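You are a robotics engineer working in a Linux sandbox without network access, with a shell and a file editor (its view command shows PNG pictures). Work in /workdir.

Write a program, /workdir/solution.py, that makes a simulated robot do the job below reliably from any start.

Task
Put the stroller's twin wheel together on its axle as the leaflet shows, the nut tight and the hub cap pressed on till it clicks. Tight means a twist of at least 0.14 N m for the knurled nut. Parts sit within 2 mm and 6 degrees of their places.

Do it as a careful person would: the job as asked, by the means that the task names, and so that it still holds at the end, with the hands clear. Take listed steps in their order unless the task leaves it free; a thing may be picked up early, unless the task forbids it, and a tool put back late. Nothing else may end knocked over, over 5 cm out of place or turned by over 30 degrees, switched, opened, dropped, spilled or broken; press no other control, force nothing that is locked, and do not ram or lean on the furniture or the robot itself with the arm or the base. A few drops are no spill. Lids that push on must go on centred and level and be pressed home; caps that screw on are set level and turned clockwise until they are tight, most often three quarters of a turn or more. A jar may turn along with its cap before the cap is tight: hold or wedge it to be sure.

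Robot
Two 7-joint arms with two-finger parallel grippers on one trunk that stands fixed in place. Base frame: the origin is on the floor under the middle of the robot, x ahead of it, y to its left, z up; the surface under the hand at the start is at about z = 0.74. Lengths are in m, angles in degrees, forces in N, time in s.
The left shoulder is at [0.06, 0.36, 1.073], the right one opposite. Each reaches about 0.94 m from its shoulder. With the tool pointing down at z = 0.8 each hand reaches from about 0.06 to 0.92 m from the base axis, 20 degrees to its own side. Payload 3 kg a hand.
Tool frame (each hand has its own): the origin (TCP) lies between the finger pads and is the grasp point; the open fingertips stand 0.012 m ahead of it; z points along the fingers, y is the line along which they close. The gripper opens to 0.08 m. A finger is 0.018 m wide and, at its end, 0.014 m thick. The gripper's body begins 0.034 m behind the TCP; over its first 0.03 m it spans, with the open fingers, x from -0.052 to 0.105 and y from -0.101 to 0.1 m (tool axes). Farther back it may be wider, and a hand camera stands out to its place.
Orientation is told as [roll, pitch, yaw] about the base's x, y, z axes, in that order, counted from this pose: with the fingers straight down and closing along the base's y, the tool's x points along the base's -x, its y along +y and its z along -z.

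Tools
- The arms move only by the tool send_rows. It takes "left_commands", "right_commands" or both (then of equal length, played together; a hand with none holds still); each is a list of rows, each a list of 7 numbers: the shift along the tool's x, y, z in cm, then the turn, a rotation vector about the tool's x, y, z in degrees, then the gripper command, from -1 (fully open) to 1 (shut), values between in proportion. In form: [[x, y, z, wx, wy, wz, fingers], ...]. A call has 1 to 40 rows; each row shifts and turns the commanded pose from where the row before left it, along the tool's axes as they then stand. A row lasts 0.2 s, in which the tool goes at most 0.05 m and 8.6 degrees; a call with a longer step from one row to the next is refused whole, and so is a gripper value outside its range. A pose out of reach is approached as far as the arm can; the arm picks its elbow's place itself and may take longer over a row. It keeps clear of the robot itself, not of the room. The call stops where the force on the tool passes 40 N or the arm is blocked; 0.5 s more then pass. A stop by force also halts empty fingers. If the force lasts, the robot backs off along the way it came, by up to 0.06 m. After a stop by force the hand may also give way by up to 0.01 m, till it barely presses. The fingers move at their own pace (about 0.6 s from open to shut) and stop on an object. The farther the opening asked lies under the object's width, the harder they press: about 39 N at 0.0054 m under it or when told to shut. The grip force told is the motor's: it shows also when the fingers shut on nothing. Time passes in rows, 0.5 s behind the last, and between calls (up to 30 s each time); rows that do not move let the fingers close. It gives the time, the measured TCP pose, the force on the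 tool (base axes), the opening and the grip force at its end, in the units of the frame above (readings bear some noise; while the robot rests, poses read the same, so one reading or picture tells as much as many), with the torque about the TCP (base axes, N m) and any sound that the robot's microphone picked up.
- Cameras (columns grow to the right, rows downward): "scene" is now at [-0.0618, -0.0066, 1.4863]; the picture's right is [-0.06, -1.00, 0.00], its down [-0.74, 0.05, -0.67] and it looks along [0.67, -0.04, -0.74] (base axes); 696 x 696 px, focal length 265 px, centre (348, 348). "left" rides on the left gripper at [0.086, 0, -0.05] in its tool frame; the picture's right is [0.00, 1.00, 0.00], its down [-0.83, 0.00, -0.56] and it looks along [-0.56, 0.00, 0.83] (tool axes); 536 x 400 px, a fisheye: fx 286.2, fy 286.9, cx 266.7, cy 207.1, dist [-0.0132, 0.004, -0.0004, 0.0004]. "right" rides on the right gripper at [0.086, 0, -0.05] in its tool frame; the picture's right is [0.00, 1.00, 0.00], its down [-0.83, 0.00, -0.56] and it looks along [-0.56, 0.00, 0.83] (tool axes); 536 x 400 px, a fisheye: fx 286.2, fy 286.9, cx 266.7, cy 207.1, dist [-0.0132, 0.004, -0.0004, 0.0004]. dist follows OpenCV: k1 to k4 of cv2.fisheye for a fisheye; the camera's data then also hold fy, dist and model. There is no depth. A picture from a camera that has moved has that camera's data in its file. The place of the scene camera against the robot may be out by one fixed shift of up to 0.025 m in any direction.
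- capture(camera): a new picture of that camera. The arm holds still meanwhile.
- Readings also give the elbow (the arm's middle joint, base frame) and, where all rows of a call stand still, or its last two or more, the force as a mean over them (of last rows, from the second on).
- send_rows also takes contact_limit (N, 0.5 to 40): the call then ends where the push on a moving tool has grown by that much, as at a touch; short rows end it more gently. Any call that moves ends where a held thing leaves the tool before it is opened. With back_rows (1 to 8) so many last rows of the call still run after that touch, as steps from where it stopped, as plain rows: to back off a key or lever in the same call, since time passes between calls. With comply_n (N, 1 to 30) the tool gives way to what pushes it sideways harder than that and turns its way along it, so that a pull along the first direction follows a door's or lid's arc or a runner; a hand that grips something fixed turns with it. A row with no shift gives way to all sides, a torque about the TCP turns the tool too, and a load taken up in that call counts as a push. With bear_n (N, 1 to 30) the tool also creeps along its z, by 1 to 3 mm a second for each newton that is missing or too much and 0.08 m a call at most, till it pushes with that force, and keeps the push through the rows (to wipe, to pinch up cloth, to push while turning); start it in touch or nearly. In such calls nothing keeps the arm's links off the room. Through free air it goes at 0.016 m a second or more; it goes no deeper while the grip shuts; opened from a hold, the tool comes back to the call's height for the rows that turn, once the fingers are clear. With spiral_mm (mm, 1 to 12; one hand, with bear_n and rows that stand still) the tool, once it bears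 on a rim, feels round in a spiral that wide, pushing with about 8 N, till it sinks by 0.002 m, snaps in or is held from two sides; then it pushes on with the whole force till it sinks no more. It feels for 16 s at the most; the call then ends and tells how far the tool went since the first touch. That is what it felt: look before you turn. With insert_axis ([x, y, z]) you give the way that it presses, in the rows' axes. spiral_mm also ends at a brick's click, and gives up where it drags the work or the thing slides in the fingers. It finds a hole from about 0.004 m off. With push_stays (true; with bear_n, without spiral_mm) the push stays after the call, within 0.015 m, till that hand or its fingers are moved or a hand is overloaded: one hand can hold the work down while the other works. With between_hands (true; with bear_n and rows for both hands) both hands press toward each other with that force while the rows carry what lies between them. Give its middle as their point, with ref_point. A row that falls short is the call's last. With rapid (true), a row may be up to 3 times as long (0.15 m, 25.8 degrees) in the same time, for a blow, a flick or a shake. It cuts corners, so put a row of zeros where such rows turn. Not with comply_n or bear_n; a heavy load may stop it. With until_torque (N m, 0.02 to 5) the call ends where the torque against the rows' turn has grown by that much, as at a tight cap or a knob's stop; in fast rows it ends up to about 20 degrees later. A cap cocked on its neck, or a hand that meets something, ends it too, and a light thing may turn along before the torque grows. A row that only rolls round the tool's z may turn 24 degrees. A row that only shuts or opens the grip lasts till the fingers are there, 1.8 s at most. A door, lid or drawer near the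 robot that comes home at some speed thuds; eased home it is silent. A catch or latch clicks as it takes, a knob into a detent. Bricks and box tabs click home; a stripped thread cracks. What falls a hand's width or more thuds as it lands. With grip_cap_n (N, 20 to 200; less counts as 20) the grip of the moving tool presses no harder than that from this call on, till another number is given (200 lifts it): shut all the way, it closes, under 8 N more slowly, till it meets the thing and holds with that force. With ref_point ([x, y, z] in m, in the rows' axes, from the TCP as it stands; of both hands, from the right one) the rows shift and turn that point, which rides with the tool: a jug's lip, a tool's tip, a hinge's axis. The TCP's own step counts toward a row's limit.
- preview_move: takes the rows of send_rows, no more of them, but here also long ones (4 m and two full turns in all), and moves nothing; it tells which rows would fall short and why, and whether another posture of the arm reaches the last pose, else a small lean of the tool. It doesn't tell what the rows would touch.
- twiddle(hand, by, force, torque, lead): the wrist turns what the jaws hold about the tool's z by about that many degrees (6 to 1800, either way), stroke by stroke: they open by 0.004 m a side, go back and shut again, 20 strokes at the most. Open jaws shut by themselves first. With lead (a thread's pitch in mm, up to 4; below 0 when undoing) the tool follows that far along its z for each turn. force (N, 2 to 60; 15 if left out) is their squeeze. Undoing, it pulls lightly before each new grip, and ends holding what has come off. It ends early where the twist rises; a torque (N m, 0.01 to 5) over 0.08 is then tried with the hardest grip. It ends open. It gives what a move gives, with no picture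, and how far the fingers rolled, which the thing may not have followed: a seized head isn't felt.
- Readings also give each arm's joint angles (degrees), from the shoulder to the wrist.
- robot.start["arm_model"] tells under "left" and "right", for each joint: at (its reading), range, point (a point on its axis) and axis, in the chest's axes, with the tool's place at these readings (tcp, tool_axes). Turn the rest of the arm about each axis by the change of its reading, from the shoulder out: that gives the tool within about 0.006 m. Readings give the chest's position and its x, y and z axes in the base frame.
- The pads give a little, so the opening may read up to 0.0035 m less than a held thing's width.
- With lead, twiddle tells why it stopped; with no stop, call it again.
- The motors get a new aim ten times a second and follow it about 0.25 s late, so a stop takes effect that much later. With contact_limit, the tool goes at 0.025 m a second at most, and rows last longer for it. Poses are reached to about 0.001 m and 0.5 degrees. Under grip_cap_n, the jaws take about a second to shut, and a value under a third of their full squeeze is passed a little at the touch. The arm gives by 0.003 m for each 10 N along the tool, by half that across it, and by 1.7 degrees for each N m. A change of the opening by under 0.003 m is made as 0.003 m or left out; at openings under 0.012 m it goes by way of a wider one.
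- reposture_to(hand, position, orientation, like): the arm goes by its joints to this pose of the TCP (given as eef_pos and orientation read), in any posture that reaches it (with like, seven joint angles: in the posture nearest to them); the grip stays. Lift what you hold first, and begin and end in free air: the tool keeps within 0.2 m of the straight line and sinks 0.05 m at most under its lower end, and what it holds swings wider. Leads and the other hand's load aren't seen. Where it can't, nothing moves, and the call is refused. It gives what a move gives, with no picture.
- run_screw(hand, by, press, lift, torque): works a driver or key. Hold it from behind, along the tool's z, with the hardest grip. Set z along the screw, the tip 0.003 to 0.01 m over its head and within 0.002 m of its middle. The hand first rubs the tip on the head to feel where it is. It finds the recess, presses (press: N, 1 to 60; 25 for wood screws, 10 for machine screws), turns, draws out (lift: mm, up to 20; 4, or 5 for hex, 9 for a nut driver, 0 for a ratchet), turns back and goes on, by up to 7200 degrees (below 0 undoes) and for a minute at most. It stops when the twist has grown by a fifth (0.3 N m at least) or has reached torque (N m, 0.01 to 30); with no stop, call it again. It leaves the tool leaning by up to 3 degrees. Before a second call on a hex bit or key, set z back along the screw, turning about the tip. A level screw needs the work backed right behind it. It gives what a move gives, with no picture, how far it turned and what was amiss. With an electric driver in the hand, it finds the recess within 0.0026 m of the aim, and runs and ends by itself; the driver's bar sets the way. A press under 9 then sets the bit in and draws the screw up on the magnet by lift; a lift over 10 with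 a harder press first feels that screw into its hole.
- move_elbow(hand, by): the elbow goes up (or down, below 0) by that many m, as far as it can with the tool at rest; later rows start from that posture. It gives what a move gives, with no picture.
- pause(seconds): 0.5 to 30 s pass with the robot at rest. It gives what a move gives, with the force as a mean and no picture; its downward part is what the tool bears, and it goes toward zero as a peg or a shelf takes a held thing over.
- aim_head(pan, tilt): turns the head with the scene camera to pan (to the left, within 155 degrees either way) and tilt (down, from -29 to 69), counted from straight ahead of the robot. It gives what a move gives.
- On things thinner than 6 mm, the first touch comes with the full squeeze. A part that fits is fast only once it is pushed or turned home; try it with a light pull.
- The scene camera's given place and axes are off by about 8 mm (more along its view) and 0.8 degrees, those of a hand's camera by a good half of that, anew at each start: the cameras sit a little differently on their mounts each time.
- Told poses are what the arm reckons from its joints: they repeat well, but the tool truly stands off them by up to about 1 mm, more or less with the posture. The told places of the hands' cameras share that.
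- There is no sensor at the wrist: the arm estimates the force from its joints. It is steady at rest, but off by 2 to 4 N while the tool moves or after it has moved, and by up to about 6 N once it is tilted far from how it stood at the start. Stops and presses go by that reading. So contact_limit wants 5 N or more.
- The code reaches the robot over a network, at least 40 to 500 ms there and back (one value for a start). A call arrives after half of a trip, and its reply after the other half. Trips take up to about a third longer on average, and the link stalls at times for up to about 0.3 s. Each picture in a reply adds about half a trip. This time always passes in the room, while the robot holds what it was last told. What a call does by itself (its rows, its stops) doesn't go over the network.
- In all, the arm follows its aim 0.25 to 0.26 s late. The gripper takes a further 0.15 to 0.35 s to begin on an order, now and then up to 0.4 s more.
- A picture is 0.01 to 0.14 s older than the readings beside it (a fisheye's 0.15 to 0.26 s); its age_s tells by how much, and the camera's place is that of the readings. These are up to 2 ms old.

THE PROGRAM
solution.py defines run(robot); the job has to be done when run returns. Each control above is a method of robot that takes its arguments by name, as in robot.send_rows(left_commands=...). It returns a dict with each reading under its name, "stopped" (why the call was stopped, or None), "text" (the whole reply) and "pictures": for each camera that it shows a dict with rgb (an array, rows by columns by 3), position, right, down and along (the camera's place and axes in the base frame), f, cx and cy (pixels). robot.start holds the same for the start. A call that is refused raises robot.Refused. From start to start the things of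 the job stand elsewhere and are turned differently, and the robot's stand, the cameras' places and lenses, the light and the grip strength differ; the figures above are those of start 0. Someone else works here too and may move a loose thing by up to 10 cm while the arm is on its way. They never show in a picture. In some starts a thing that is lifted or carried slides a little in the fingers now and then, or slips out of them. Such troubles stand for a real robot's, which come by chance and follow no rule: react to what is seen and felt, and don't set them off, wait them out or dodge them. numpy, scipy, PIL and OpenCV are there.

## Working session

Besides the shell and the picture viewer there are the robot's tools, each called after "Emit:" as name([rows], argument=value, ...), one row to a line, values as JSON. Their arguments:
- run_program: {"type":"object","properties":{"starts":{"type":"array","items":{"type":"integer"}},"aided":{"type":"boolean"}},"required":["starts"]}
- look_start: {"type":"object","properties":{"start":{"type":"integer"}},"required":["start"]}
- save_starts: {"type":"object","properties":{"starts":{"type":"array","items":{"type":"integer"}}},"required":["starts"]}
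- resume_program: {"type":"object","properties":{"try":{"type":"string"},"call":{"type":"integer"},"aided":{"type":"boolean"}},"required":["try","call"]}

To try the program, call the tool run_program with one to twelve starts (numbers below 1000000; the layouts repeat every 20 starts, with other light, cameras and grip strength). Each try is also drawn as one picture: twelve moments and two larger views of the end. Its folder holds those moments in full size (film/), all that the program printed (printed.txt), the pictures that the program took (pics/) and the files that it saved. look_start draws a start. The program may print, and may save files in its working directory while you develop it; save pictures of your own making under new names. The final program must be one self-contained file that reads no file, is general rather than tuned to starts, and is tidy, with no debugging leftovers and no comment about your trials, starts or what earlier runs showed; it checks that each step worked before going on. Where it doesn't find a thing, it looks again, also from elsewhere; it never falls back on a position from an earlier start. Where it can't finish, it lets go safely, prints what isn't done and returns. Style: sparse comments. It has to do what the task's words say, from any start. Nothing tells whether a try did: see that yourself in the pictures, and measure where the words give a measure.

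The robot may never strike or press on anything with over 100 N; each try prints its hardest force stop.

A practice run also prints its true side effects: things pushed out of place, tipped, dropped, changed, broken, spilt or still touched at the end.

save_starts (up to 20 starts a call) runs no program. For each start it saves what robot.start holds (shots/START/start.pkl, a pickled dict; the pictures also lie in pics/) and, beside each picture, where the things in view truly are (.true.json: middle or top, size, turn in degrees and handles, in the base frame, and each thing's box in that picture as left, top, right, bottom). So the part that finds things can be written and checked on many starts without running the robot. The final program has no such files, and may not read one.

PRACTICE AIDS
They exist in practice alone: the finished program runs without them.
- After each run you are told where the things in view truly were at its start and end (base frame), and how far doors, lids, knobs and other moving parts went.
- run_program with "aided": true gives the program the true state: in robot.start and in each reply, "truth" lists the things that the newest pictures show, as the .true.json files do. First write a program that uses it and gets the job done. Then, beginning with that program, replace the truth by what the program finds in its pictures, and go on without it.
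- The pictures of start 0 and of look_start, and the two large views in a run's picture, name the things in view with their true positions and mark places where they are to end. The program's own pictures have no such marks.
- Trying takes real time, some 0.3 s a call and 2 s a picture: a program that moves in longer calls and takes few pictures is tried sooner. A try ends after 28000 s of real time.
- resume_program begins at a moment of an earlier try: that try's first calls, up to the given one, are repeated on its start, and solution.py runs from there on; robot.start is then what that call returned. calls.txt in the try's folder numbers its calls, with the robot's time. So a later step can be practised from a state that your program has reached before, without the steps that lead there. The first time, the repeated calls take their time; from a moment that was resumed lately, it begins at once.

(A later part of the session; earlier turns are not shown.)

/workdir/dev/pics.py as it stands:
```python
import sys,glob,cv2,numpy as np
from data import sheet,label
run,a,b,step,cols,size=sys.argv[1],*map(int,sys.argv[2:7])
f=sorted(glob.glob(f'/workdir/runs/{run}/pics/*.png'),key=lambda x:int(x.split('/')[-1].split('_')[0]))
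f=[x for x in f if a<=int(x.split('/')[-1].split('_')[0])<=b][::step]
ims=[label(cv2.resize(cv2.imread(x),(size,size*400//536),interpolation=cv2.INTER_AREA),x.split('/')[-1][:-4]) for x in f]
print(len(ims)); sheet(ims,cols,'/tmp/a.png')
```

```bash
cd /workdir; grep -l "\[nut[^]]*T1[78][0-9]" runs/*/log.txt; for f in $(grep -l "\[nut[^]]*T1[78][0-9]" runs/*/log.txt); do echo "== $f"; cat $(dirname $f)/printed.txt | cut -c1-300; grep -n "nut\|enter\|twist" $f | tail -42 | cut -c1-170 | head -30; done
```

```text
runs/015_start6/log.txt
runs/025_start0/log.txt
runs/025_start12/log.txt
runs/025_start13/log.txt
runs/025_start17/log.txt
runs/025_start2/log.txt
runs/031_start603/log.txt
runs/031_start606/log.txt
runs/031_start616/log.txt
== runs/015_start6/log.txt
Not finished: the knurled nut could not be put on.
cpu 28 s; flags:  289 #177 p36 SPIRAL -43.0 stopped in row 2 (left hand): it sank and bears again, or is held from two sides; t |  586 #349 p64 SPIRAL -41.7 stopped in row 2 (left hand): it sank and bears again, or is held from two sides; t | 1015 #584 p98 SETBACK the knurled nut is not on the axle 
4:  82 #59 p17 stock [wheel 0.481,-0.117,0.8037 t7 q0.00 err -0.7,0.3,-0.3 T7] [wheel 0.692,-0.264,0.7630 t0 q0.83 err -1.0,1.0,0.0 T0] [brack 0.709,0.063,0.7660 t0 q0.91
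19: 199 #126 p29 enter False -6.6 [-0.7, 5.0, 1.5]
30: 283 #176 p36 enter True -3.0 [-0.7, 3.2, -0.7]
41: 356 #216 p43 enter False -7.0 [-1.1, 3.4, 0.2]
52: 422 #255 p50 enter False -6.4 [-4.7, -0.3, 0.0]
63: 497 #301 p57 enter False -7.4 [-2.6, 4.3, -0.7]
74: 580 #348 p64 enter True -1.9 [-1.4, 4.1, 0.3]
85: 665 #398 p71 enter False -7.7 [-2.4, 3.5, 0.7]
97: 754 #451 p80 enter False -7.2 [0.4, -0.1, 0.6]
108: 841 #503 p89 enter False -7.4 [-2.9, 5.1, -0.3]
112: 855 #514 p91 == knurled nut
113: 864 #520 p93 inspect [nut 0.509,0.018,0.7560 t0 q0.87 err 0.1,0.1,-0.0 T0 axleyaw [-137.0]]
114: 864 #520 p93 grip left [-90.   0.   0.] open 0.045 firm 1 cost 0.0 [nut 0.509,0.018,0.7560 t0 q0.87 err 0.1,0.1,-0.0 T0 axleyaw [-137.0]]
116: 888 #531 p94 took 0.0252 [nut 0.510,0.019,0.7761 t0 q0.00 err 0.6,0.7,20.1 T0 axleyaw [-137.0]]
118: 900 #539 p96 in hand [-6.25 -0.01  4.1  -0.29 -3.7  -0.01] share 0.64 [nut 0.396,-0.143,0.8706 t4 q0.00 err 5.0,3.6,-4.4 T1 axleyaw [-137.0]]
119: 910 #545 p96 nut on -3.8
130: 995 #574 p96 nut top 76.8 [-0.02, -0.46, 0.29]
132:1015 #584 p98   on axle? dz 0.7 dxy 0.1 tilt 0.2 share 0.02 colour 0.95 [nut 0.390,-0.147,0.8527 t0 q0.07 err -2.1,-31.3,43.7 T177 axleyaw [-105.0]]
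133:1015 #584 p98 SETBACK the knurled nut is not on the axle
134:1123 #661 p122 SETBACK the knurled nut is not to be found
135:1231 #737 p146 SETBACK the knurled nut is not to be found
== runs/025_start0/log.txt
cap 180 -> 0; cap 180 -> 0; nut 90 -> 180; nut 90 -> 0; bearing 180 ; bearing 180 ; bearing 0 ; sleeve 90 -> 0; The twin wheel is assembled, with the nut tight and the cap clicked on.
cpu 43 s; flags: #134 p27  robot refused a move (it found no way there; nothing moved) spirals 0
7:  81 #67 p17 stock [wheel 0.618,-0.015,0.8071 t0 q0.00 err 0.1,0.4,0.1 T0] [wheel 0.692,-0.215,0.7630 t0 q0.80 err -1.0,0.0,0.0 T0] [brack 0.765,0.019,0.7660 t0 q0.80 e
67: 603 #361 p61 inspect [nut 0.558,0.091,0.7560 t0 q0.92 err -0.1,0.4,0.0 T0 axleyaw [-90.0]] [nut 0.481,0.036,0.7472 t9 q0.32 err -77.1,-54.7,-8.8 T0 axleyaw [-90.0]]
68: 603 #361 p61 grip left [-70.  -0.  -0.] open 0.045 firm 1 gr 0 cost 0.0 [nut 0.558,0.091,0.7560 t0 q0.80 err -0.1,0.4,0.0 T0 axleyaw [-90.0]]
70: 628 #374 p62 took 0.0269 [nut 0.558,0.092,0.7762 t0 q0.00 err -0.1,0.9,20.2 T0 axleyaw [-90.0]]
72: 644 #382 p62 TUMBLED knurled nut
73: 656 #392 p64 SAMPLE knurled nut {'name': 'knurled nut', 'centre': [0.604, 0.075, 0.763], 'size': [0.028, 0.028, 0.012], 'yaw': 72.0, 'tilt': 90, 'foot_top_z': [0.745,
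75: 668 #404 p68 inspect [nut 0.604,0.076,0.7639 t90 q0.68 err 0.3,0.8,0.9 T90 axleyaw [-90.0]]
76: 674 #410 p70 inspect [nut 0.604,0.075,0.7638 t90 q0.65 err -0.4,0.1,0.8 T90 axleyaw [-90.0]]
77: 674 #410 p70 grip left [-107.   12.    0.] open 0.030 firm 0 gr 0 cost 30.1 [nut 0.604,0.075,0.7638 t90 q0.80 err -0.4,0.1,0.8 T90 axleyaw [-90.0]]
79: 703 #425 p71 took 0.0118 [nut 0.604,0.075,0.7842 t90 q0.00 err -0.1,0.1,21.2 T90 axleyaw [-90.0]]
80: 718 #429 p71 laid [-0.11  1.15  1.04] [-107.    0.    0.] [nut 0.696,0.171,0.7650 t90 q0.00 err 91.9,96.2,2.0 T90 axleyaw [-90.0]]
81: 732 #440 p73 inspect [nut 0.695,0.169,0.7639 t90 q0.61 err -0.1,1.3,0.9 T90 axleyaw [-90.0]]
82: 732 #440 p73 grip left [-15. -16.   0.] open 0.045 firm 0 gr 0 cost 17.6 [nut 0.695,0.169,0.7639 t90 q0.80 err -0.1,1.3,0.9 T90 axleyaw [-90.0]]
84: 758 #454 p74 took 0.0252 [nut 0.694,0.168,0.7825 t92 q0.00 err -0.6,0.4,19.5 T90 axleyaw [-90.0]]
85: 776 #459 p74 laid [ 0.69 -1.86 -0.54] [-75.  48.   0.] [nut 0.697,0.198,0.7614 t28 q0.00 err 1.7,30.1,-1.6 T90 axleyaw [-90.0]]
86: 789 #470 p76 inspect [nut 0.698,0.194,0.7560 t0 q0.90 err -0.2,0.1,-0.0 T180 axleyaw [-90.0]] [nut 0.849,0.167,0.7506 t12 q0.35 err 150.8,-27.1,-5.4 T180 axleyaw [-90
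87: 789 #470 p76 grip left [-60.  -0.   0.] open 0.045 firm 1 gr 0 cost 0.0 [nut 0.698,0.194,0.7560 t0 q0.80 err -0.2,0.1,-0.0 T180 axleyaw [-90.0]]
89: 812 #481 p77 took 0.0269 [nut 0.698,0.194,0.7758 t0 q0.00 err -0.4,0.3,19.8 T180 axleyaw [-90.0]]
90: 814 #483 p78 FETCHED [nut 0.698,0.194,0.7755 t0 q0.00 err -0.4,0.3,0.5 T180 axleyaw [-90.0]]
91: 828 #487 p78 laid [-0.5  -0.28  0.  ] [-60.   0.  -0.] [nut 0.696,0.192,0.7560 t0 q0.00 err -2.5,-2.3,-19.0 T180 axleyaw [-90.0]]
92: 840 #497 p80 inspect [nut 0.696,0.192,0.7560 t0 q0.92 err -0.4,0.8,-0.0 T180 axleyaw [-90.0]]
93: 840 #497 p80 grip left [-60.  -0.   0.] open 0.045 firm 1 gr 0 cost 0.0 [nut 0.696,0.192,0.7560 t0 q0.80 err -0.4,0.8,-0.0 T180 axleyaw [-90.0]]
95: 865 #511 p81 took 0.0269 [nut 0.695,0.192,0.7759 t0 q0.00 err -0.9,0.8,19.9 T180 axleyaw [-90.0]]
96: 883 #520 p81 TUMBLED knurled nut
97: 894 #529 p83 SAMPLE knurled nut {'name': 'knurled nut', 'centre': [0.634, 0.143, 0.763], 'size': [0.028, 0.028, 0.012], 'yaw': 47.0, 'tilt': 90, 'foot_top_z': [0.745,
98: 899 #535 p85 inspect [nut 0.636,0.146,0.7639 t90 q0.56 err 2.1,3.1,0.9 T90 axleyaw [-90.0]]
99: 904 #541 p87 inspect [nut 0.634,0.144,0.7639 t90 q0.64 err 0.2,1.3,0.9 T90 axleyaw [-90.0]] [nut 0.495,0.032,0.7443 t35 q0.47 err -138.6,-110.6,-18.7 T90 axleyaw [-90
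100: 904 #541 p87 grip left [-42. -12.   0.] open 0.045 firm 0 gr 0 cost 18.1 [nut 0.634,0.144,0.7639 t90 q0.80 err 0.2,1.3,0.9 T90 axleyaw [-90.0]]
102: 926 #551 p88 took 0.0252 [nut 0.633,0.145,0.7837 t91 q0.00 err -0.6,2.1,20.7 T90 axleyaw [-90.0]]
103: 942 #556 p88 laid [ 0.7  -0.05  0.92] [-72.  48.   0.] [nut 0.657,0.182,0.7634 t32 q0.00 err 22.7,38.9,0.4 T90 axleyaw [-90.0]]
== runs/025_start12/log.txt
cap 180 -> 0; cap 180 -> 0; nut 90 -> 180; nut 90 -> 0; bearing 0 ; bearing 180 ; bearing 90 -> 0; sleeve 180 ; The twin wheel is assembled, with the nut tight and the cap clicked on.
cpu 45 s; flags: #127 p27  hub cap is not where it was spirals 0
7:  82 #68 p17 stock [wheel 0.669,-0.065,0.8071 t0 q0.00 err 0.7,-0.1,0.1 T0] [wheel 0.718,-0.246,0.7630 t0 q0.79 err 0.0,-1.0,0.0 T0] [brack 0.778,0.086,0.7660 t0 q0.79 
74: 642 #387 p64 inspect [nut 0.522,-0.009,0.7460 t0 q0.99 err 0.9,-0.2,0.0 T0 axleyaw [-90.0]] [nut 0.488,-0.084,0.7560 t0 q0.33 err -33.1,-75.4,10.0 T0 axleyaw [-90.0]]
75: 642 #387 p64 grip right [40. -0.  0.] open 0.045 firm 1 gr 0 cost 0.1 [nut 0.522,-0.009,0.7460 t0 q0.63 err 0.9,-0.2,0.0 T0 axleyaw [-90.0]]
77: 668 #401 p65 took 0.0255 [nut 0.522,-0.009,0.7659 t0 q0.00 err 0.7,0.1,19.9 T0 axleyaw [-90.0]]
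78: 688 #410 p65 TUMBLED knurled nut
81: 702 #421 p67 SAMPLE knurled nut {'name': 'knurled nut', 'centre': [0.48, -0.001, 0.753], 'size': [0.028, 0.028, 0.012], 'yaw': 0.0, 'tilt': 90, 'foot_top_z': [0.735, 
83: 714 #433 p71 inspect [nut 0.481,-0.001,0.7537 t90 q0.61 err 1.0,-0.0,0.7 T90 axleyaw [-90.0]]
84: 714 #433 p71 grip left [-89.  36.   0.] open 0.045 firm 0 gr 0 cost 17.6 [nut 0.481,-0.001,0.7537 t90 q0.63 err 1.0,-0.0,0.7 T90 axleyaw [-90.0]]
86: 742 #447 p72 took 0.0255 [nut 0.480,-0.001,0.7736 t92 q0.00 err 0.3,0.4,20.6 T90 axleyaw [-90.0]]
87: 762 #453 p72 laid [0.85 1.51 1.07] [ 46. -24.  -0.] [nut 0.511,0.098,0.7536 t32 q0.00 err 30.8,98.5,0.6 T90 axleyaw [-90.0]]
90: 780 #466 p74 inspect [nut 0.509,0.096,0.7460 t0 q0.92 err 1.2,0.7,-0.0 T180 axleyaw [-90.0]]
91: 780 #466 p74 grip left [-80.  -0.   0.] open 0.045 firm 1 gr 0 cost 0.0 [nut 0.509,0.096,0.7460 t0 q0.63 err 1.2,0.7,-0.0 T180 axleyaw [-90.0]]
93: 803 #477 p75 took 0.0264 [nut 0.509,0.095,0.7655 t0 q0.00 err 0.7,-0.1,19.5 T180 axleyaw [-90.0]]
94: 804 #479 p76 FETCHED [nut 0.509,0.095,0.7654 t0 q0.00 err 0.7,-0.1,0.4 T180 axleyaw [-90.0]]
95: 818 #483 p76 laid [ 0.06 -0.05 -0.2 ] [-80.  -0.   0.] [nut 0.508,0.096,0.7458 t0 q0.00 err 0.1,0.9,-19.2 T180 axleyaw [-90.0]]
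96: 830 #493 p78 inspect [nut 0.508,0.097,0.7460 t0 q0.94 err 1.3,0.6,0.0 T180 axleyaw [-90.0]]
97: 830 #493 p78 grip left [-80.   0.   0.] open 0.045 firm 1 gr 0 cost 0.0 [nut 0.508,0.097,0.7460 t0 q0.63 err 1.3,0.6,0.0 T180 axleyaw [-90.0]]
99: 854 #505 p79 took 0.0264 [nut 0.507,0.096,0.7663 t0 q0.00 err 0.4,-0.2,20.3 T180 axleyaw [-90.0]]
100: 873 #514 p79 TUMBLED knurled nut
101: 880 #521 p81 SAMPLE knurled nut {'name': 'knurled nut', 'centre': [0.483, 0.127, 0.753], 'size': [0.028, 0.028, 0.012], 'yaw': 121.0, 'tilt': 90, 'foot_top_z': [0.73
102: 886 #527 p83 inspect [nut 0.484,0.128,0.7538 t89 q0.58 err 0.6,0.6,0.8 T90 axleyaw [-90.0]]
103: 891 #533 p85 inspect [nut 0.484,0.128,0.7536 t90 q0.53 err 0.6,0.5,0.6 T90 axleyaw [-90.0]]
104: 891 #533 p85 grip left [-148.  -20.    0.] open 0.045 firm 0 gr 0 cost 16.3 [nut 0.484,0.128,0.7536 t90 q0.63 err 0.6,0.5,0.6 T90 axleyaw [-90.0]]
106: 921 #549 p86 took 0.0252 [nut 0.483,0.127,0.7734 t89 q0.00 err -0.4,0.1,20.4 T90 axleyaw [-90.0]]
107: 939 #554 p86 laid [-0.94 -1.55  0.43] [-133.   48.   -0.] [nut 0.505,0.090,0.7511 t21 q0.00 err 22.1,-36.6,-1.9 T90 axleyaw [-90.0]]
108: 954 #565 p88 inspect [nut 0.504,0.089,0.7460 t0 q0.91 err 1.2,0.3,-0.0 T0 axleyaw [-90.0]] [nut 0.500,-0.056,0.7491 t35 q0.36 err -3.3,-144.9,3.1 T0 axleyaw [-90.0]]
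109: 954 #565 p88 grip left [-80.   0.   0.] open 0.045 firm 1 gr 0 cost 0.0 [nut 0.504,0.089,0.7460 t0 q0.63 err 1.2,0.3,-0.0 T0 axleyaw [-90.0]]
111: 978 #577 p89 took 0.0264 [nut 0.503,0.089,0.7660 t0 q0.00 err 0.3,-0.4,20.0 T0 axleyaw [-90.0]]
112: 979 #579 p90 FETCHED [nut 0.503,0.088,0.7658 t0 q0.00 err 0.4,-0.5,-0.2 T0 axleyaw [-90.0]]
113: 994 #583 p90 laid [-0.2   0.09 -0.4 ] [-80.   0.   0.] [nut 0.504,0.088,0.7456 t0 q0.00 err 0.8,-0.9,-20.4 T0 axleyaw [-90.0]]
== runs/025_start13/log.txt
cap 180 -> 0; cap 90 -> 0; nut 90 -> 180; nut 0 ; bearing 0 ; bearing 0 ; bearing 0 ; sleeve 0 ; The twin wheel is assembled, with the nut tight and the cap clicked on.
cpu 33 s; flags: #123 p27  hub cap is not where it was spirals 0
9:  85 #69 p17 stock [wheel 0.586,0.015,0.8072 t0 q0.00 err 0.3,1.0,0.2 T0] [wheel 0.724,-0.176,0.7630 t0 q0.76 err 0.0,0.7,0.0 T0] [brack 0.768,0.046,0.7660 t0 q0.83 err
68: 583 #353 p61 inspect [nut 0.537,-0.094,0.7560 t0 q0.93 err 0.5,1.2,-0.0 T0 axleyaw [-178.0]]
69: 583 #353 p61 grip right [69. -0. -0.] open 0.045 firm 1 gr 0 cost 0.0 [nut 0.537,-0.094,0.7560 t0 q0.71 err 0.5,1.2,-0.0 T0 axleyaw [-178.0]]
71: 604 #363 p62 took 0.027 [nut 0.536,-0.094,0.7758 t0 q0.00 err -0.2,1.1,19.8 T0 axleyaw [-178.0]]
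73: 616 #370 p62 TUMBLED knurled nut
74: 625 #378 p64 SAMPLE knurled nut {'name': 'knurled nut', 'centre': [0.615, -0.227, 0.763], 'size': [0.028, 0.028, 0.012], 'yaw': 152.0, 'tilt': 90, 'foot_top_z': [0.74
75: 630 #384 p66 inspect [nut 0.615,-0.226,0.7639 t90 q0.61 err 0.1,1.0,0.9 T90 axleyaw [-178.0]]
76: 636 #390 p68 inspect [nut 0.616,-0.226,0.7637 t90 q0.62 err 0.9,0.9,0.7 T90 axleyaw [-178.0]]
77: 636 #390 p68 grip right [ 62. -16.   0.] open 0.045 firm 0 gr 0 cost 18.0 [nut 0.616,-0.226,0.7637 t90 q0.71 err 0.9,0.9,0.7 T90 axleyaw [-178.0]]
79: 661 #402 p69 took 0.0255 [nut 0.616,-0.226,0.7827 t93 q0.00 err 0.6,1.4,19.7 T90 axleyaw [-178.0]]
80: 679 #407 p69 laid [ 1.5   2.86 -1.01] [77. 48.  0.] [nut 0.693,-0.363,0.7610 t29 q0.00 err 78.5,-136.1,-2.0 T90 axleyaw [-178.0]]
81: 692 #418 p71 inspect [nut 0.694,-0.359,0.7560 t0 q0.96 err 0.0,0.5,-0.0 T180 axleyaw [-178.0]] [nut 0.786,-0.401,0.7560 t0 q0.20 err 91.6,-40.9,0.0 T180 axleyaw [-178
82: 692 #418 p71 grip right [50. -0.  0.] open 0.045 firm 1 gr 0 cost 0.8 [nut 0.694,-0.359,0.7560 t0 q0.71 err 0.0,0.5,-0.0 T180 axleyaw [-178.0]]
84: 715 #428 p72 took 0.027 [nut 0.693,-0.359,0.7758 t0 q0.00 err -0.8,0.6,19.8 T180 axleyaw [-178.0]]
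85: 716 #430 p73 FETCHED [nut 0.693,-0.359,0.7757 t0 q0.00 err 0.2,0.6,-0.3 T180 axleyaw [-178.0]]
86: 729 #434 p73 laid [ 0.23 -0.58 -0.2 ] [50.  0.  0.] [nut 0.692,-0.321,0.7558 t0 q0.00 err -0.8,39.4,-20.2 T180 axleyaw [-178.0]]
87: 742 #444 p75 inspect [nut 0.692,-0.320,0.7560 t0 q0.97 err 0.4,1.0,-0.0 T180 axleyaw [-178.0]]
88: 742 #444 p75 grip right [50. -0. -0.] open 0.045 firm 1 gr 0 cost 0.0 [nut 0.692,-0.320,0.7560 t0 q0.71 err 0.4,1.0,-0.0 T180 axleyaw [-178.0]]
90: 767 #458 p76 took 0.027 [nut 0.691,-0.320,0.7757 t0 q0.00 err -0.5,0.8,19.7 T180 axleyaw [-178.0]]
92: 786 #467 p76 TUMBLED knurled nut
93: 796 #475 p78 SAMPLE knurled nut {'name': 'knurled nut', 'centre': [0.696, -0.302, 0.756], 'size': [0.028, 0.028, 0.012], 'yaw': 54.0, 'tilt': 0, 'foot_top_z': [0.75, 
== runs/025_start17/log.txt
cap 180 -> 0; cap 180 -> 0; nut 180 ; nut 0 ; bearing 0 ; bearing 0 ; bearing 180 ; sleeve 90 -> 180; The twin wheel is assembled, with the nut tight and the cap clicked on.
cpu 36 s; flags: #606 p90  fingers met something at the spacer sleeve spirals 0
8:  77 #69 p17 stock [wheel 0.669,-0.065,0.8072 t0 q0.00 err 0.6,-0.3,0.2 T0] [wheel 0.742,-0.266,0.7630 t0 q0.79 err -1.0,-1.0,0.0 T0] [brack 0.778,0.085,0.7660 t0 q0.79
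64: 548 #352 p57 inspect [nut 0.504,-0.061,0.7460 t0 q0.89 err 0.4,-0.3,-0.0 T0 axleyaw [-90.0]]
65: 548 #352 p57 grip right [80.  0.  0.] open 0.045 firm 1 gr 0 cost 0.0 [nut 0.504,-0.061,0.7460 t0 q0.70 err 0.4,-0.3,-0.0 T0 axleyaw [-90.0]]
67: 570 #364 p58 took 0.0256 [nut 0.504,-0.062,0.7665 t0 q0.00 err -0.0,-1.3,20.5 T0 axleyaw [-90.0]]
68: 589 #373 p58 TUMBLED knurled nut
69: 598 #381 p60 SAMPLE knurled nut {'name': 'knurled nut', 'centre': [0.475, -0.021, 0.746], 'size': [0.028, 0.028, 0.012], 'yaw': -83.0, 'tilt': 180, 'foot_top_z': [0.7
70: 602 #387 p62 inspect [nut 0.476,-0.021,0.7460 t0 q0.92 err 1.1,-0.4,-0.0 T180 axleyaw [-90.0]] [nut 0.516,-0.034,0.7460 t0 q0.08 err 40.9,-13.3,0.0 T180 axleyaw [-90.
71: 602 #387 p62 grip right [80.  0. -0.] open 0.045 firm 1 gr 0 cost 0.0 [nut 0.476,-0.021,0.7460 t0 q0.70 err 1.1,-0.4,-0.0 T180 axleyaw [-90.0]]
74: 628 #402 p63 took 0.0256 [nut 0.476,-0.022,0.7657 t0 q0.00 err 0.9,-0.9,19.7 T180 axleyaw [-90.0]]
75: 647 #411 p63 TUMBLED knurled nut
76: 656 #419 p65 SAMPLE knurled nut {'name': 'knurled nut', 'centre': [0.465, -0.002, 0.746], 'size': [0.028, 0.028, 0.012], 'yaw': 86.0, 'tilt': 0, 'foot_top_z': [0.74, 
== runs/025_start2/log.txt
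cap 180 -> 0; cap 180 -> 0; nut 90 -> 180; nut 90 -> 0; bearing 0 ; The twin wheel is assembled, with the nut tight and the cap clicked on.
cpu 39 s; flags: #172 p32  hub cap slipped out of the fingers | #506 p81  knurled nut slipped out of the fingers | #573 p90 !!  ['left hand out of reach, approached as far as the arm can'] | #573 p90  left hand could not reach its aim | #612 p93 !!  ['left hand out of reach, approached as far as the
7:  82 #68 p17 stock [wheel 0.718,-0.014,0.8070 t0 q0.00 err 0.2,1.3,0.0 T0] [wheel 0.844,-0.212,0.7630 t0 q0.65 err -2.0,0.0,0.0 T0] [brack 0.850,0.105,0.7660 t0 q0.66 e
71: 572 #359 p61 inspect [nut 0.571,-0.107,0.7460 t0 q0.96 err -0.0,1.4,-0.0 T0 axleyaw [-90.0]] [nut 0.551,0.022,0.7446 t39 q0.42 err -20.4,130.1,-1.4 T0 axleyaw [-90.0]
72: 572 #359 p61 grip right [50. -0. -0.] open 0.045 firm 1 gr 0 cost 0.0 [nut 0.571,-0.107,0.7460 t0 q0.86 err -0.0,1.4,-0.0 T0 axleyaw [-90.0]]
74: 598 #373 p62 took 0.0269 [nut 0.571,-0.107,0.7660 t0 q0.00 err 0.1,1.2,20.0 T0 axleyaw [-90.0]]
75: 618 #382 p62 TUMBLED knurled nut
76: 628 #390 p64 SAMPLE knurled nut {'name': 'knurled nut', 'centre': [0.588, -0.12, 0.753], 'size': [0.028, 0.028, 0.012], 'yaw': 7.0, 'tilt': 90, 'foot_top_z': [0.735, 
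77: 633 #396 p66 inspect [nut 0.590,-0.119,0.7540 t90 q0.53 err 1.7,1.0,1.0 T90 axleyaw [-90.0]] [nut 0.553,-0.003,0.7611 t13 q0.14 err -35.4,116.5,8.1 T90 axleyaw [-90.0
78: 641 #402 p68 inspect [nut 0.592,-0.121,0.7533 t98 q0.50 err 4.1,-0.9,0.3 T90 axleyaw [-90.0]] [nut 0.553,0.014,0.7516 t39 q0.42 err -35.3,133.7,-1.4 T90 axleyaw [-90.
79: 641 #402 p68 grip right [93.  0.  0.] open 0.045 firm 0 gr 1 cost 20.0 [nut 0.592,-0.121,0.7533 t98 q0.86 err 4.1,-0.9,0.3 T90 axleyaw [-90.0]]
83: 668 #414 p69 took 0.0252 [nut 0.593,-0.121,0.7745 t83 q0.00 err 5.5,-0.5,21.5 T90 axleyaw [-90.0]]
84: 684 #418 p69 laid [-0.09  0.01  1.49] [122.  48.   0.] [nut 0.542,-0.110,0.7544 t34 q0.00 err -46.1,10.0,1.4 T90 axleyaw [-90.0]]
85: 698 #429 p71 inspect [nut 0.538,-0.104,0.7460 t0 q0.98 err -0.2,1.3,-0.0 T180 axleyaw [-90.0]] [nut 0.553,-0.002,0.7610 t15 q0.13 err 14.7,102.9,15.0 T180 axleyaw [-9
86: 698 #429 p71 grip right [70. -0.  0.] open 0.045 firm 1 gr 0 cost 0.0 [nut 0.538,-0.104,0.7460 t0 q0.86 err -0.2,1.3,-0.0 T180 axleyaw [-90.0]]
88: 723 #441 p72 took 0.0263 [nut 0.537,-0.104,0.7661 t0 q0.00 err -0.9,1.1,20.1 T180 axleyaw [-90.0]]
89: 724 #443 p73 FETCHED [nut 0.537,-0.104,0.7657 t0 q0.00 err 1.2,1.2,-0.3 T180 axleyaw [-90.0]]
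90: 739 #447 p73 laid [-0.1  -0.78 -0.1 ] [70.  0.  0.] [nut 0.530,-0.101,0.7459 t0 q0.00 err -6.1,4.2,-20.1 T180 axleyaw [-90.0]]
91: 751 #457 p75 inspect [nut 0.529,-0.100,0.7460 t0 q0.96] [nut 0.550,0.046,0.7460 t0 q0.29] [nut 0.583,-0.022,0.7560 t0 q0.09]
92: 751 #457 p75 grip right [70. -0.  0.] open 0.045 firm 1 gr 0 cost 0.0 [nut 0.529,-0.100,0.7460 t0 q0.86]
94: 778 #471 p76 took 0.0255 [nut 0.530,-0.100,0.7655 t0 q0.00]
95: 797 #480 p76 TUMBLED knurled nut
96: 806 #488 p78 SAMPLE knurled nut {'name': 'knurled nut', 'centre': [0.526, -0.105, 0.753], 'size': [0.028, 0.028, 0.012], 'yaw': 3.0, 'tilt': 90, 'foot_top_z': [0.735,
97: 811 #494 p80 inspect [nut 0.527,-0.103,0.7536 t90 q0.57 err 0.6,1.8,0.6 T90 axleyaw [-90.0]] [nut 0.544,0.035,0.7635 t11 q0.28 err 18.0,140.2,10.5 T90 axleyaw [-90.0]
98: 811 #494 p80 grip right [ 93. -20.  -0.] open 0.045 firm 0 gr 0 cost 17.0 [nut 0.527,-0.103,0.7536 t90 q0.86 err 0.6,1.8,0.6 T90 axleyaw [-90.0]]
101: 836 #506 p81 SETBACK the knurled nut slipped out of the fingers
103: 856 #523 p85 inspect [nut 0.527,-0.092,0.7460 t0 q1.00 err 0.1,1.4,0.0 T0 axleyaw [-90.0]] [nut 0.535,0.023,0.7496 t35 q0.42 err 8.1,115.7,3.6 T0 axleyaw [-90.0]] [n
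104: 856 #523 p85 grip right [70. -0.  0.] open 0.045 firm 1 gr 0 cost 0.0 [nut 0.527,-0.092,0.7460 t0 q0.86 err 0.1,1.4,0.0 T0 axleyaw [-90.0]]
106: 878 #533 p86 took 0.0274 [nut 0.527,-0.091,0.7655 t0 q0.00 err -0.5,2.3,19.5 T0 axleyaw [-90.0]]
107: 879 #535 p87 FETCHED [nut 0.527,-0.091,0.7654 t0 q0.00 err 0.6,1.2,0.4 T0 axleyaw [-90.0]]
108: 893 #539 p87 laid [-0.48 -0.38  0.1 ] [70.  0. -0.] [nut 0.526,-0.092,0.7461 t0 q0.00 err -0.5,-0.4,-18.9 T0 axleyaw [-90.0]]
== runs/031_start603/log.txt
cap 180 -> 0; cap 180 -> 0; nut 180 ; nut 0 ; bearing 180 ; sleeve 180 ; The twin wheel is assembled, with the nut tight and the cap clicked on.
cpu 28 s; flags: #451 p68 !!  ['left hand out of reach, approached as far as the arm can'] | #451 p68  left hand could not reach its aim | #494 p71 !!  ['left hand out of reach, approached as far as the arm can'] | #494 p71  left hand could not reach its aim spirals 0
8:  83 #68 p17 stock [wheel 0.668,0.035,0.8071 t0 q0.00 err 0.0,0.4,0.1 T0] [wheel 0.764,-0.177,0.7630 t0 q0.71 err -3.0,0.3,0.0 T0] [brack 0.817,0.134,0.7660 t0 q0.72 er
64: 588 #351 p57 inspect [nut 0.552,-0.035,0.7536 t35 q0.88 err 0.3,-0.2,0.6 T37 axleyaw [-90.0]]
65: 588 #351 p57 grip right [179.  35.   0.] open 0.045 firm 1 gr 0 cost 7.4 [nut 0.552,-0.035,0.7536 t35 q0.63 err 0.3,-0.2,0.6 T37 axleyaw [-90.0]]
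67: 619 #367 p58 took 0.0269 [nut 0.551,-0.036,0.7735 t36 q0.00 err -0.9,-0.8,20.5 T37 axleyaw [-90.0]]
68: 639 #376 p58 TUMBLED knurled nut
69: 648 #384 p60 SAMPLE knurled nut {'name': 'knurled nut', 'centre': [0.523, -0.066, 0.746], 'size': [0.028, 0.028, 0.012], 'yaw': -61.0, 'tilt': 180, 'foot_top_z': [0.7
70: 653 #390 p62 inspect [nut 0.523,-0.066,0.7460 t0 q0.95 err 0.5,-0.1,0.0 T180 axleyaw [-90.0]]
71: 653 #390 p62 grip right [30. -0. -0.] open 0.045 firm 1 gr 0 cost 0.2 [nut 0.523,-0.066,0.7460 t0 q0.63 err 0.5,-0.1,0.0 T180 axleyaw [-90.0]]
73: 679 #404 p63 took 0.0273 [nut 0.524,-0.066,0.7655 t0 q0.00 err 0.5,0.2,19.5 T180 axleyaw [-90.0]]
75: 699 #413 p63 TUMBLED knurled nut
76: 708 #421 p65 SAMPLE knurled nut {'name': 'knurled nut', 'centre': [0.51, -0.06, 0.746], 'size': [0.028, 0.028, 0.012], 'yaw': -12.0, 'tilt': 0, 'foot_top_z': [0.74, 0
== runs/031_start606/log.txt
cap 180 -> 0; cap 90 -> 0; nut 180 ; nut 0 ; bearing 0 ; bearing 0 ; sleeve 90 FAILED; The twin wheel is assembled, with the nut tight and the cap clicked on.
cpu 32 s; flags: #489 p79  bearing slipped out of the fingers | #624 p99  fingers met something at the spacer sleeve | #650 p104  fingers met something at the spacer sleeve | #671 p109  fingers met something at the spacer sleeve spirals 0
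8:  98 #69 p17 stock [wheel 0.482,-0.117,0.8034 t7 q0.00 err -0.1,0.2,-0.6 T7] [wheel 0.692,-0.264,0.7630 t0 q0.81 err -1.0,1.0,0.0 T0] [brack 0.709,0.064,0.7660 t0 q0.88
66: 649 #361 p61 inspect [nut 0.508,0.019,0.7560 t0 q0.85 err -0.5,1.4,-0.0 T0 axleyaw [-137.0]] [nut 0.387,-0.115,0.7560 t0 q0.07 err -121.7,-133.3,-0.0 T0 axleyaw [-137
67: 649 #361 p61 grip left [-80.   0.   0.] open 0.045 firm 1 gr 0 cost 0.0 [nut 0.508,0.019,0.7560 t0 q0.65 err -0.5,1.4,-0.0 T0 axleyaw [-137.0]]
69: 677 #375 p62 took 0.0252 [nut 0.508,0.021,0.7765 t0 q0.00 err -0.7,2.7,20.5 T0 axleyaw [-137.0]]
71: 697 #384 p62 TUMBLED knurled nut
72: 708 #392 p64 SAMPLE knurled nut {'name': 'knurled nut', 'centre': [0.456, 0.08, 0.746], 'size': [0.028, 0.028, 0.012], 'yaw': 166.0, 'tilt': 180, 'foot_top_z': [0.74,
73: 715 #398 p66 inspect [nut 0.456,0.081,0.7460 t0 q0.87 err -0.4,1.3,-0.0 T180 axleyaw [-137.0]] [nut 0.434,0.052,0.7493 t39 q0.27 err -21.8,-28.0,3.3 T180 axleyaw [-13
74: 722 #404 p68 inspect [nut 0.455,0.081,0.7460 t0 q0.89 err -0.8,1.2,-0.0 T180 axleyaw [-137.0]]
75: 722 #404 p68 grip left [-80.   0.   0.] open 0.045 firm 1 gr 0 cost 0.0 [nut 0.455,0.081,0.7460 t0 q0.65 err -0.8,1.2,-0.0 T180 axleyaw [-137.0]]
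77: 750 #418 p69 took 0.0252 [nut 0.455,0.082,0.7660 t0 q0.00 err -0.6,2.3,20.0 T180 axleyaw [-137.0]]
79: 767 #426 p69 TUMBLED knurled nut
80: 778 #434 p71 SAMPLE knurled nut {'name': 'knurled nut', 'centre': [0.528, 0.087, 0.756], 'size': [0.028, 0.028, 0.012], 'yaw': -164.0, 'tilt': 0, 'foot_top_z': [0.75,
== runs/031_start616/log.txt
cap 90 -> 0; nut 180 ; bearing 0 ; bearing 0 ; bearing 0 ; sleeve 180 ; The twin wheel is assembled, with the nut tight and the cap clicked on.
cpu 22 s; flags: #112 p25  hub cap is not where it was | #296 p53 !!  ['right hand out of reach, approached as far as the arm can'] | #296 p53  right hand could not reach its aim spirals 0
8:  77 #68 p17 stock [wheel 0.489,-0.058,0.8041 t8 q0.00 err -0.0,0.3,-0.9 T8] [wheel 0.680,-0.278,0.7630 t0 q0.83 err -2.0,0.3,0.0 T0] [brack 0.776,-0.069,0.7660 t0 q0.6
45: 345 #242 p47 inspect [nut 0.625,-0.049,0.7560 t0 q0.90 err -0.3,0.0,-0.0 T0 axleyaw [-65.0]] [nut 0.567,0.061,0.7655 t43 q0.40 err -58.4,110.1,9.5 T0 axleyaw [-65.0]]
46: 345 #242 p47 grip right [70.  0. -0.] open 0.045 firm 1 gr 0 cost 0.0 [nut 0.625,-0.049,0.7560 t0 q0.88 err -0.3,0.0,-0.0 T0 axleyaw [-65.0]]
48: 366 #253 p48 took 0.0274 [nut 0.624,-0.051,0.7753 t0 q0.00 err -0.8,-1.9,19.3 T0 axleyaw [-65.0]]
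50: 384 #262 p48 TUMBLED knurled nut
51: 395 #272 p50 SAMPLE knurled nut {'name': 'knurled nut', 'centre': [0.622, -0.034, 0.756], 'size': [0.028, 0.028, 0.012], 'yaw': -12.0, 'tilt': 180, 'foot_top_z': [0.7
52: 400 #278 p52 inspect [nut 0.622,-0.035,0.7560 t0 q0.90 err -0.5,-0.5,-0.0 T180 axleyaw [-65.0]] [nut 0.567,0.060,0.7658 t41 q0.33 err -55.5,94.5,9.8 T180 axleyaw [-65
53: 400 #278 p52 grip right [80.  0.  0.] open 0.045 firm 1 gr 0 cost 0.0 [nut 0.622,-0.035,0.7560 t0 q0.88 err -0.5,-0.5,-0.0 T180 axleyaw [-65.0]]
55: 424 #292 p53 took 0.0274 [nut 0.622,-0.036,0.7762 t0 q0.00 err -0.2,-1.8,20.2 T180 axleyaw [-65.0]]
59: 448 #302 p53 laid [ 0.62  0.02 -0.1 ] [77. -0.  0.] [nut 0.623,-0.036,0.7559 t0 q0.00 err 0.7,-2.0,-0.1 T180 axleyaw [-65.0]]
```

```bash
cd /workdir
cat > solution.py <<'E'
def run(robot):
    r = robot.capture(camera="right")
    print([t for t in r.get("truth", []) if "nut" in t["name"] or "axle" in t["name"]])
    print([(k, v) for k, v in r.items() if k.startswith("right_")])
E
```

```text
(no output)
```

Emit:
resume_program(try="047_start803", call=733, aided=true)

```text
start 803: the program ran to its end; ended at 1423 s after 1 calls; force stops 1, the hardest at 40 N; side effects: sw nut is still touched; picture: runs/048_start803/film.png
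truly, at the start (base frame, m): axle wheel middle [0.668, 0.035, 0.807], turned -90.0 degrees; brake ring middle [0.585, 0.17, 0.754], turned -171.0 degrees; nylon washer middle [0.623, 0.26, 0.759], turned -90.0 degrees; ball bearing middle [0.693, 0.295, 0.761], turned -90.0 degrees; spacer sleeve middle [0.874, 0.258, 0.746], turned -91.0 degrees; ball bearing middle [0.693, 0.355, 0.761], turned -90.0 degrees; nylon washer middle [0.623, 0.315, 0.759], turned -90.0 degrees; loose wheel middle [0.767, -0.177, 0.763], turned -122.0 degrees; nylon washer middle [0.623, 0.37, 0.759], turned -90.0 degrees; leg bracket middle [0.821, 0.135, 0.766], turned 108.0 degrees; knurled nut middle [0.552, -0.035, 0.753], turned 58.0 degrees; hub cap middle [0.706, -0.323, 0.765], turned 47.0 degrees; blue work board middle [0.708, 0.035, 0.749], turned -90.0 degrees
truly, at the end (base frame, m): axle wheel middle [0.668, 0.035, 0.807], turned -90.0 degrees; brake ring middle [0.668, 0.036, 0.78], turned 156.0 degrees; nylon washer middle [0.668, 0.036, 0.785], turned -126.0 degrees; ball bearing middle [0.668, 0.035, 0.79], turned -130.0 degrees; spacer sleeve middle [0.668, 0.035, 0.805], turned -122.0 degrees; ball bearing middle [0.668, 0.035, 0.819], turned -142.0 degrees; nylon washer middle [0.668, 0.035, 0.824], turned -133.0 degrees; loose wheel middle [0.668, 0.035, 0.838], turned -93.0 degrees; nylon washer middle [0.668, 0.035, 0.853], turned -65.0 degrees; leg bracket middle [0.668, 0.036, 0.805], turned -101.0 degrees; knurled nut middle [0.668, 0.035, 0.884], turned 24.0 degrees; hub cap middle [0.706, -0.323, 0.765], turned 47.0 degrees; blue work board middle [0.708, 0.035, 0.749], turned -90.0 degrees; twin wheel leaflet middle [0.984, -0.026, 0.873], turned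 -91.0 degrees
[{'name': 'axle wheel', 'centre': [0.668, 0.035, 0.807], 'size': [0.14, 0.14, 0.114], 'yaw': -90.0, 'tilt': 0, 'foot_top_z': [0.75, 0.864]}, {'name': 'knurled nut', 'centre': [0.668, 0.035, 0.884], 'size': [0.028, 0.028, 0.012], 'yaw': 24.0, 'tilt': 180, 'foot_top_z': [0.878, 0.89]}]
[]
```

```bash
cd /workdir; cp dev/final_047.py solution.py; cd dev; export OMP_NUM_THREADS=1; python3 pics.py 047_start805 240 500 1 8 200; cat ../src/30_bench.py
```

```text
54
# ---------------------------------------------------------------- the workbench

LOOSE = (WHEEL, BRACKET, RING, WASHER, BEARING, CAP, SPACER, NUT)
SHOULDER = {hand: np.array([0.06, 0.36 * side, 1.073]) for hand, side in SIDE.items()}
ELBOW_ROOM = 0.61
LEAFLET_SLOPE = np.tan(np.radians(70))


def shared_room(places):
    """How far places lie inside the region where both hands can work."""
    reach = np.maximum(*(apart(places, shoulder) for shoulder in SHOULDER.values()))
    return np.minimum.reduce([0.77 - reach, 0.15 - np.abs(places[..., 1]), places[..., 0] - 0.38])


class Bench:
    """What is known of the table: its surfaces, what stands at the back and where the parts are."""

    def __init__(self, views, axle=None):
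        self.grid = Grid(WORK_LOW, WORK_HIGH + [0.1, 0], 2 * MM)
        self.axle, self.things, self.stack = axle, [axle] if axle else [], []
        self.stands, self.bumps = [], []
        self.on_board = self.rectangle(self.surface(views, "board", BOARD) > 0.5)
        self.map_bare(views)
        self.floor = np.where(self.on_board, BOARD, TABLE)
        places = self.grid.points(0)
        self.centre = places[self.on_board].mean(0)
        self.aside = np.abs(places[..., 1] - self.centre[1])
        self.fixed = np.maximum(self.floor, self.backdrop(self.surface(views, "grey", TABLE)))
        self.fixed += self.aside > ELBOW_ROOM

    def surface(self, views, colour, z):
        """Where any of the views shows a colour at that height."""
        return np.max([classes[colour] * seen for classes, seen in (self.grid.top_view(v, z) for v in views)], 0)

    def map_bare(self, views):
        board, wood = self.surface(views, "board", BOARD), self.surface(views, "wood", TABLE)
        self.bare = np.where(self.on_board, board, wood) > 0.5

    @staticmethod
    def rectangle(blue):
        blue = cv2.morphologyEx(blue.astype(np.uint8), cv2.MORPH_OPEN, np.ones((5, 5), np.uint8))
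        count, labels, stats, _ = cv2.connectedComponentsWithStats(blue)
        if count < 2:
            raise Setback("the board with the parts is not to be seen")
        areas = stats[1:, cv2.CC_STAT_AREA]
        large = np.isin(labels, 1 + np.flatnonzero(areas > 0.2 * areas.max()))
        corners = cv2.boxPoints(cv2.minAreaRect(cv2.findNonZero(large.astype(np.uint8))))
        return cv2.fillConvexPoly(np.zeros(blue.shape, np.uint8), np.rint(corners).astype(np.int32), 1) > 0

    def backdrop(self, neutral):
        """Heights of the leaflet and of whatever else is heaped behind the board."""
        cell = self.grid.cell
        rows, columns = (np.arange(n) for n in self.grid.shape)
        back = np.median([c.max() for c in map(np.flatnonzero, self.on_board.T) if len(c)])
        self.back = self.grid.low[0] + back * cell
        ahead = cv2.blur((~self.bare).astype(np.float32), (1, 20), anchor=(0, 0))
        blocked = (ahead > 0.85) & ~self.bare & (rows[:, None] > back + 2)
        foot = np.where(blocked.any(0), blocked.argmax(0), rows[-1]).astype(float)
        sheet = cv2.blur(neutral, (5, 25), anchor=(2, 0))[foot.astype(int), columns] > 0.6
        sheet &= (foot < back + 0.12 / cell) & self.on_board.any(0)
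        if sheet.sum() > 40:
            lines = [foot[c] + s * (columns - c) for s in np.arange(-0.2, 0.2, 0.01) for c in columns[sheet][::8]]
            line = max(lines, key=lambda f: (np.abs(f - foot)[sheet] < 1.5).sum() - (foot - f > 3)[sheet].sum())
            first, last = columns[sheet][[0, -1]]
            sheet[max(first - 4, 0):last + 5] = True
            foot[sheet] = line[sheet]
        leaflet = ((rows[:, None] - foot + 2) * cell * LEAFLET_SLOPE).clip(0, 0.28)
        heap = (1.3 * self.inset(rows[:, None] >= foot)).clip(0, 0.10)
        return TABLE + np.where(sheet, leaflet, heap)

    @property
    def next_kind(self):
        return STEPS[min(len(self.stack), len(STEPS) - 1)][0]

    def without(self, thing):
        """The bench as it would be with a thing taken off it."""
        bench = copy(self)
        bench.things = [t for t in self.things if t is not thing]
        bench.stack = [] if thing is self.axle else self.stack
        return bench

    def heights(self, margin, extra=(), swept=True):
        """A height map of everything, grown sideways by the margin. Parts on the axle may point any way."""
        grown = int(round(margin / self.grid.cell))
        heights = cv2.dilate(self.fixed.astype(np.float32), np.ones((2 * grown + 1,) * 2, np.uint8))
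        discs = [d for t in self.things for d in t.discs()] + list(extra)
        discs += [(top, 7 * MM) for top in self.stands]
        discs += [(self.axle.pose.p + seat * UP, kind.sweep if swept else kind.radius) for kind, seat in self.stack]
        for top, radius in discs:
            n = int((radius + margin) / self.grid.cell) + 2
            i, j = self.grid.index(top)
            i, j = np.ogrid[max(i - n, 0):min(i + n, heights.shape[0]), max(j - n, 0):min(j + n, heights.shape[1])]
            x, y = self.grid.low - top[:2]
            inside = np.hypot(x + i * self.grid.cell, y + j * self.grid.cell) < radius + margin
            heights[i, j] = np.where(inside, np.maximum(heights[i, j], top[2]), heights[i, j])
        return heights

    def taken(self, place):
        return any(apart(place, t.middle) < 0.013 for t in self.things if not t.lost)

    def unexplained(self, sightings):
        """Leaves out sightings off the table, and those that are really something else that is known."""
        heights = self.heights(5 * MM, swept=False)
        heights[heights <= STAND + 1 * MM] = 0
        table = cv2.blur(self.bare.astype(np.float32), (101, 101)) > 0.25
        levels = np.arange(BOARD + 5 * MM, 0.88, 3 * MM)

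        def explained(s):
            shown = [s.pose.p] + [s.pose.place(np.array([PEDAL, 0, BRACKET.bands_at]))] * (s.kind is BRACKET)
            lines = np.array([s.view.along_sight(point, z) for point in shown for z in levels])
            return (heights[self.grid.index(lines)] > lines[:, 2]).any() or self.taken(s.pose.p)

        return [s for s in sightings if table[self.grid.index(s.pose.p)] and not explained(s)]

    def candidates(self, kind, views, around=None, any_way=True):
        """Sightings of a kind, upright or lying any way, one for each place; steep views count for more."""
        ways = [False] + [True] * (any_way and kind in (BEARING, NUT, CAP))
        found = self.unexplained([s for v in views for fallen in ways for s in sightings(kind, v, around, fallen)])
        for s in found:
            s.score *= 1 - 0.3 * ramp(angle(s.view.camera.p - s.pose.p, UP), 20, 60)
        places = []
        for s in sorted(found, key=lambda s: -s.score):
            if all(apart(s.pose.p, other.pose.p) > max(1.5 * kind.radius, 0.02) for other in places):
                places.append(s)
        return places

    def find_axle(self, views):
        """Tells the wheel with the axle from the loose one."""
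        wheels = self.candidates(WHEEL, views)[:3]
        for wheel in wheels:
            wheel.pose = resting(WHEEL, UP, self.level_for(WHEEL, wheel.pose.p), wheel)
        rods = [rod_share(wheel, views) for wheel in wheels]
        note("rods", np.round(rods, 2))
        if max(rods, default=0) < 0.45:
            raise Setback("the wheel with the axle is not to be seen")
        self.axle = Thing(AXLE, wheels[int(np.argmax(rods))].pose)
        self.things.append(self.axle)

    def find_parts(self, views):
        """Lists all parts, each at its likeliest place, or as lost."""
        for kind in LOOSE:
            found = self.candidates(kind, views, any_way=False)
            for _ in range(sum(k is kind for k, _ in STEPS)):
                thing = found.pop(0) if found else Thing(kind, Pose(self.centre), lost=True)
                if not thing.lost:
                    thing.pose = resting(kind, UP, self.level_for(kind, thing.pose.p), thing)
                self.things.append(thing)
        stands = [t for t in self.things if t.kind.rests_on == STAND and not t.lost]
        pegs = [s for view in views for s in sightings(PEG, view) if s.score > 0.5]
        stands += [peg for peg in pegs if self.lowest_near(peg.pose.p, 0.02) == BOARD]
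        self.stands = [np.r_[t.pose.p[:2], STAND] for t in stands]

    def add_to_axle(self, thing, seat):
        self.things.remove(thing)
        self.stack.append((thing.kind, seat))
        self.axle.kind = {WHEEL: TWIN, NUT: FASTENED}.get(thing.kind, self.axle.kind)

    def level_for(self, kind, place):
        return kind.rests_on if self.on_board[self.grid.index(place)] else TABLE

    def lowest_near(self, place, distance):
        return BOARD if self.inset(self.on_board)[self.grid.index(place)] > distance else TABLE

    def lift_needed(self, heights, points):
        """How far each set of points has to rise to clear a height map."""
        return (heights[self.grid.index(points)] - points[..., 2]).max(-1)

    def inset(self, region):
        """How far each cell of a region lies from its edge."""
        return cv2.distanceTransform(region.astype(np.uint8), cv2.DIST_L2, 5) * self.grid.cell

    def free_spots(self, thing, hand, least):
        """Bare, level places for a hand to put a thing, at least so far from its old one, the handiest first."""
        radius = thing.kind.sweep
        places = self.grid.points(0) + self.floor[..., None] * UP
        own = [apart(places, top) < size + 20 * MM for top, size in thing.discs()]
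        bare = cv2.medianBlur(np.any([self.bare, *own], 0).astype(np.uint8), 3) > 0
        level = np.maximum(self.inset(bare & self.on_board), self.inset(bare & ~self.on_board))
        room = self.inset(self.without(thing).heights(0) < self.floor + 2 * MM)
        reach = apart(places, SHOULDER[hand])
        way = apart(places, thing.pose.p)
        cost = way + 0.06 * ~self.on_board + 4 * (radius + 30 * MM - level).clip(0)
        allowed = (room > radius + 15 * MM) & (level > min(radius + 8 * MM, 65 * MM)) & (way >= least)
        allowed &= (places[..., 0] > 0.38) & (self.aside < 0.42)
        if thing is self.axle:
            cost += 3 * (0.17 - room).clip(0) + 3 * (0.07 - shared_room(places)).clip(0)
            allowed &= shared_room(places) > 0.02
        else:
            cost += 5 * (radius + (0.11 if thing.tumbled else 0.05) - room).clip(0) + 4 * (0.52 - reach).clip(0)
            allowed &= (reach < 0.72) & (apart(places, self.axle.pose.p) > 0.2) & (places[..., 0] < self.back - 0.11)
            allowed &= places[..., 1] * SIDE[hand] > (0.0 if thing.tumbled else -0.15)
        spots = []
        while allowed.any() and len(spots) < (24 if thing.tumbled else 6):
            best = np.unravel_index(np.where(allowed, cost, np.inf).argmin(), cost.shape)
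            spots.append(places[best])
            allowed &= apart(places, places[best]) > 0.04
        return spots
```

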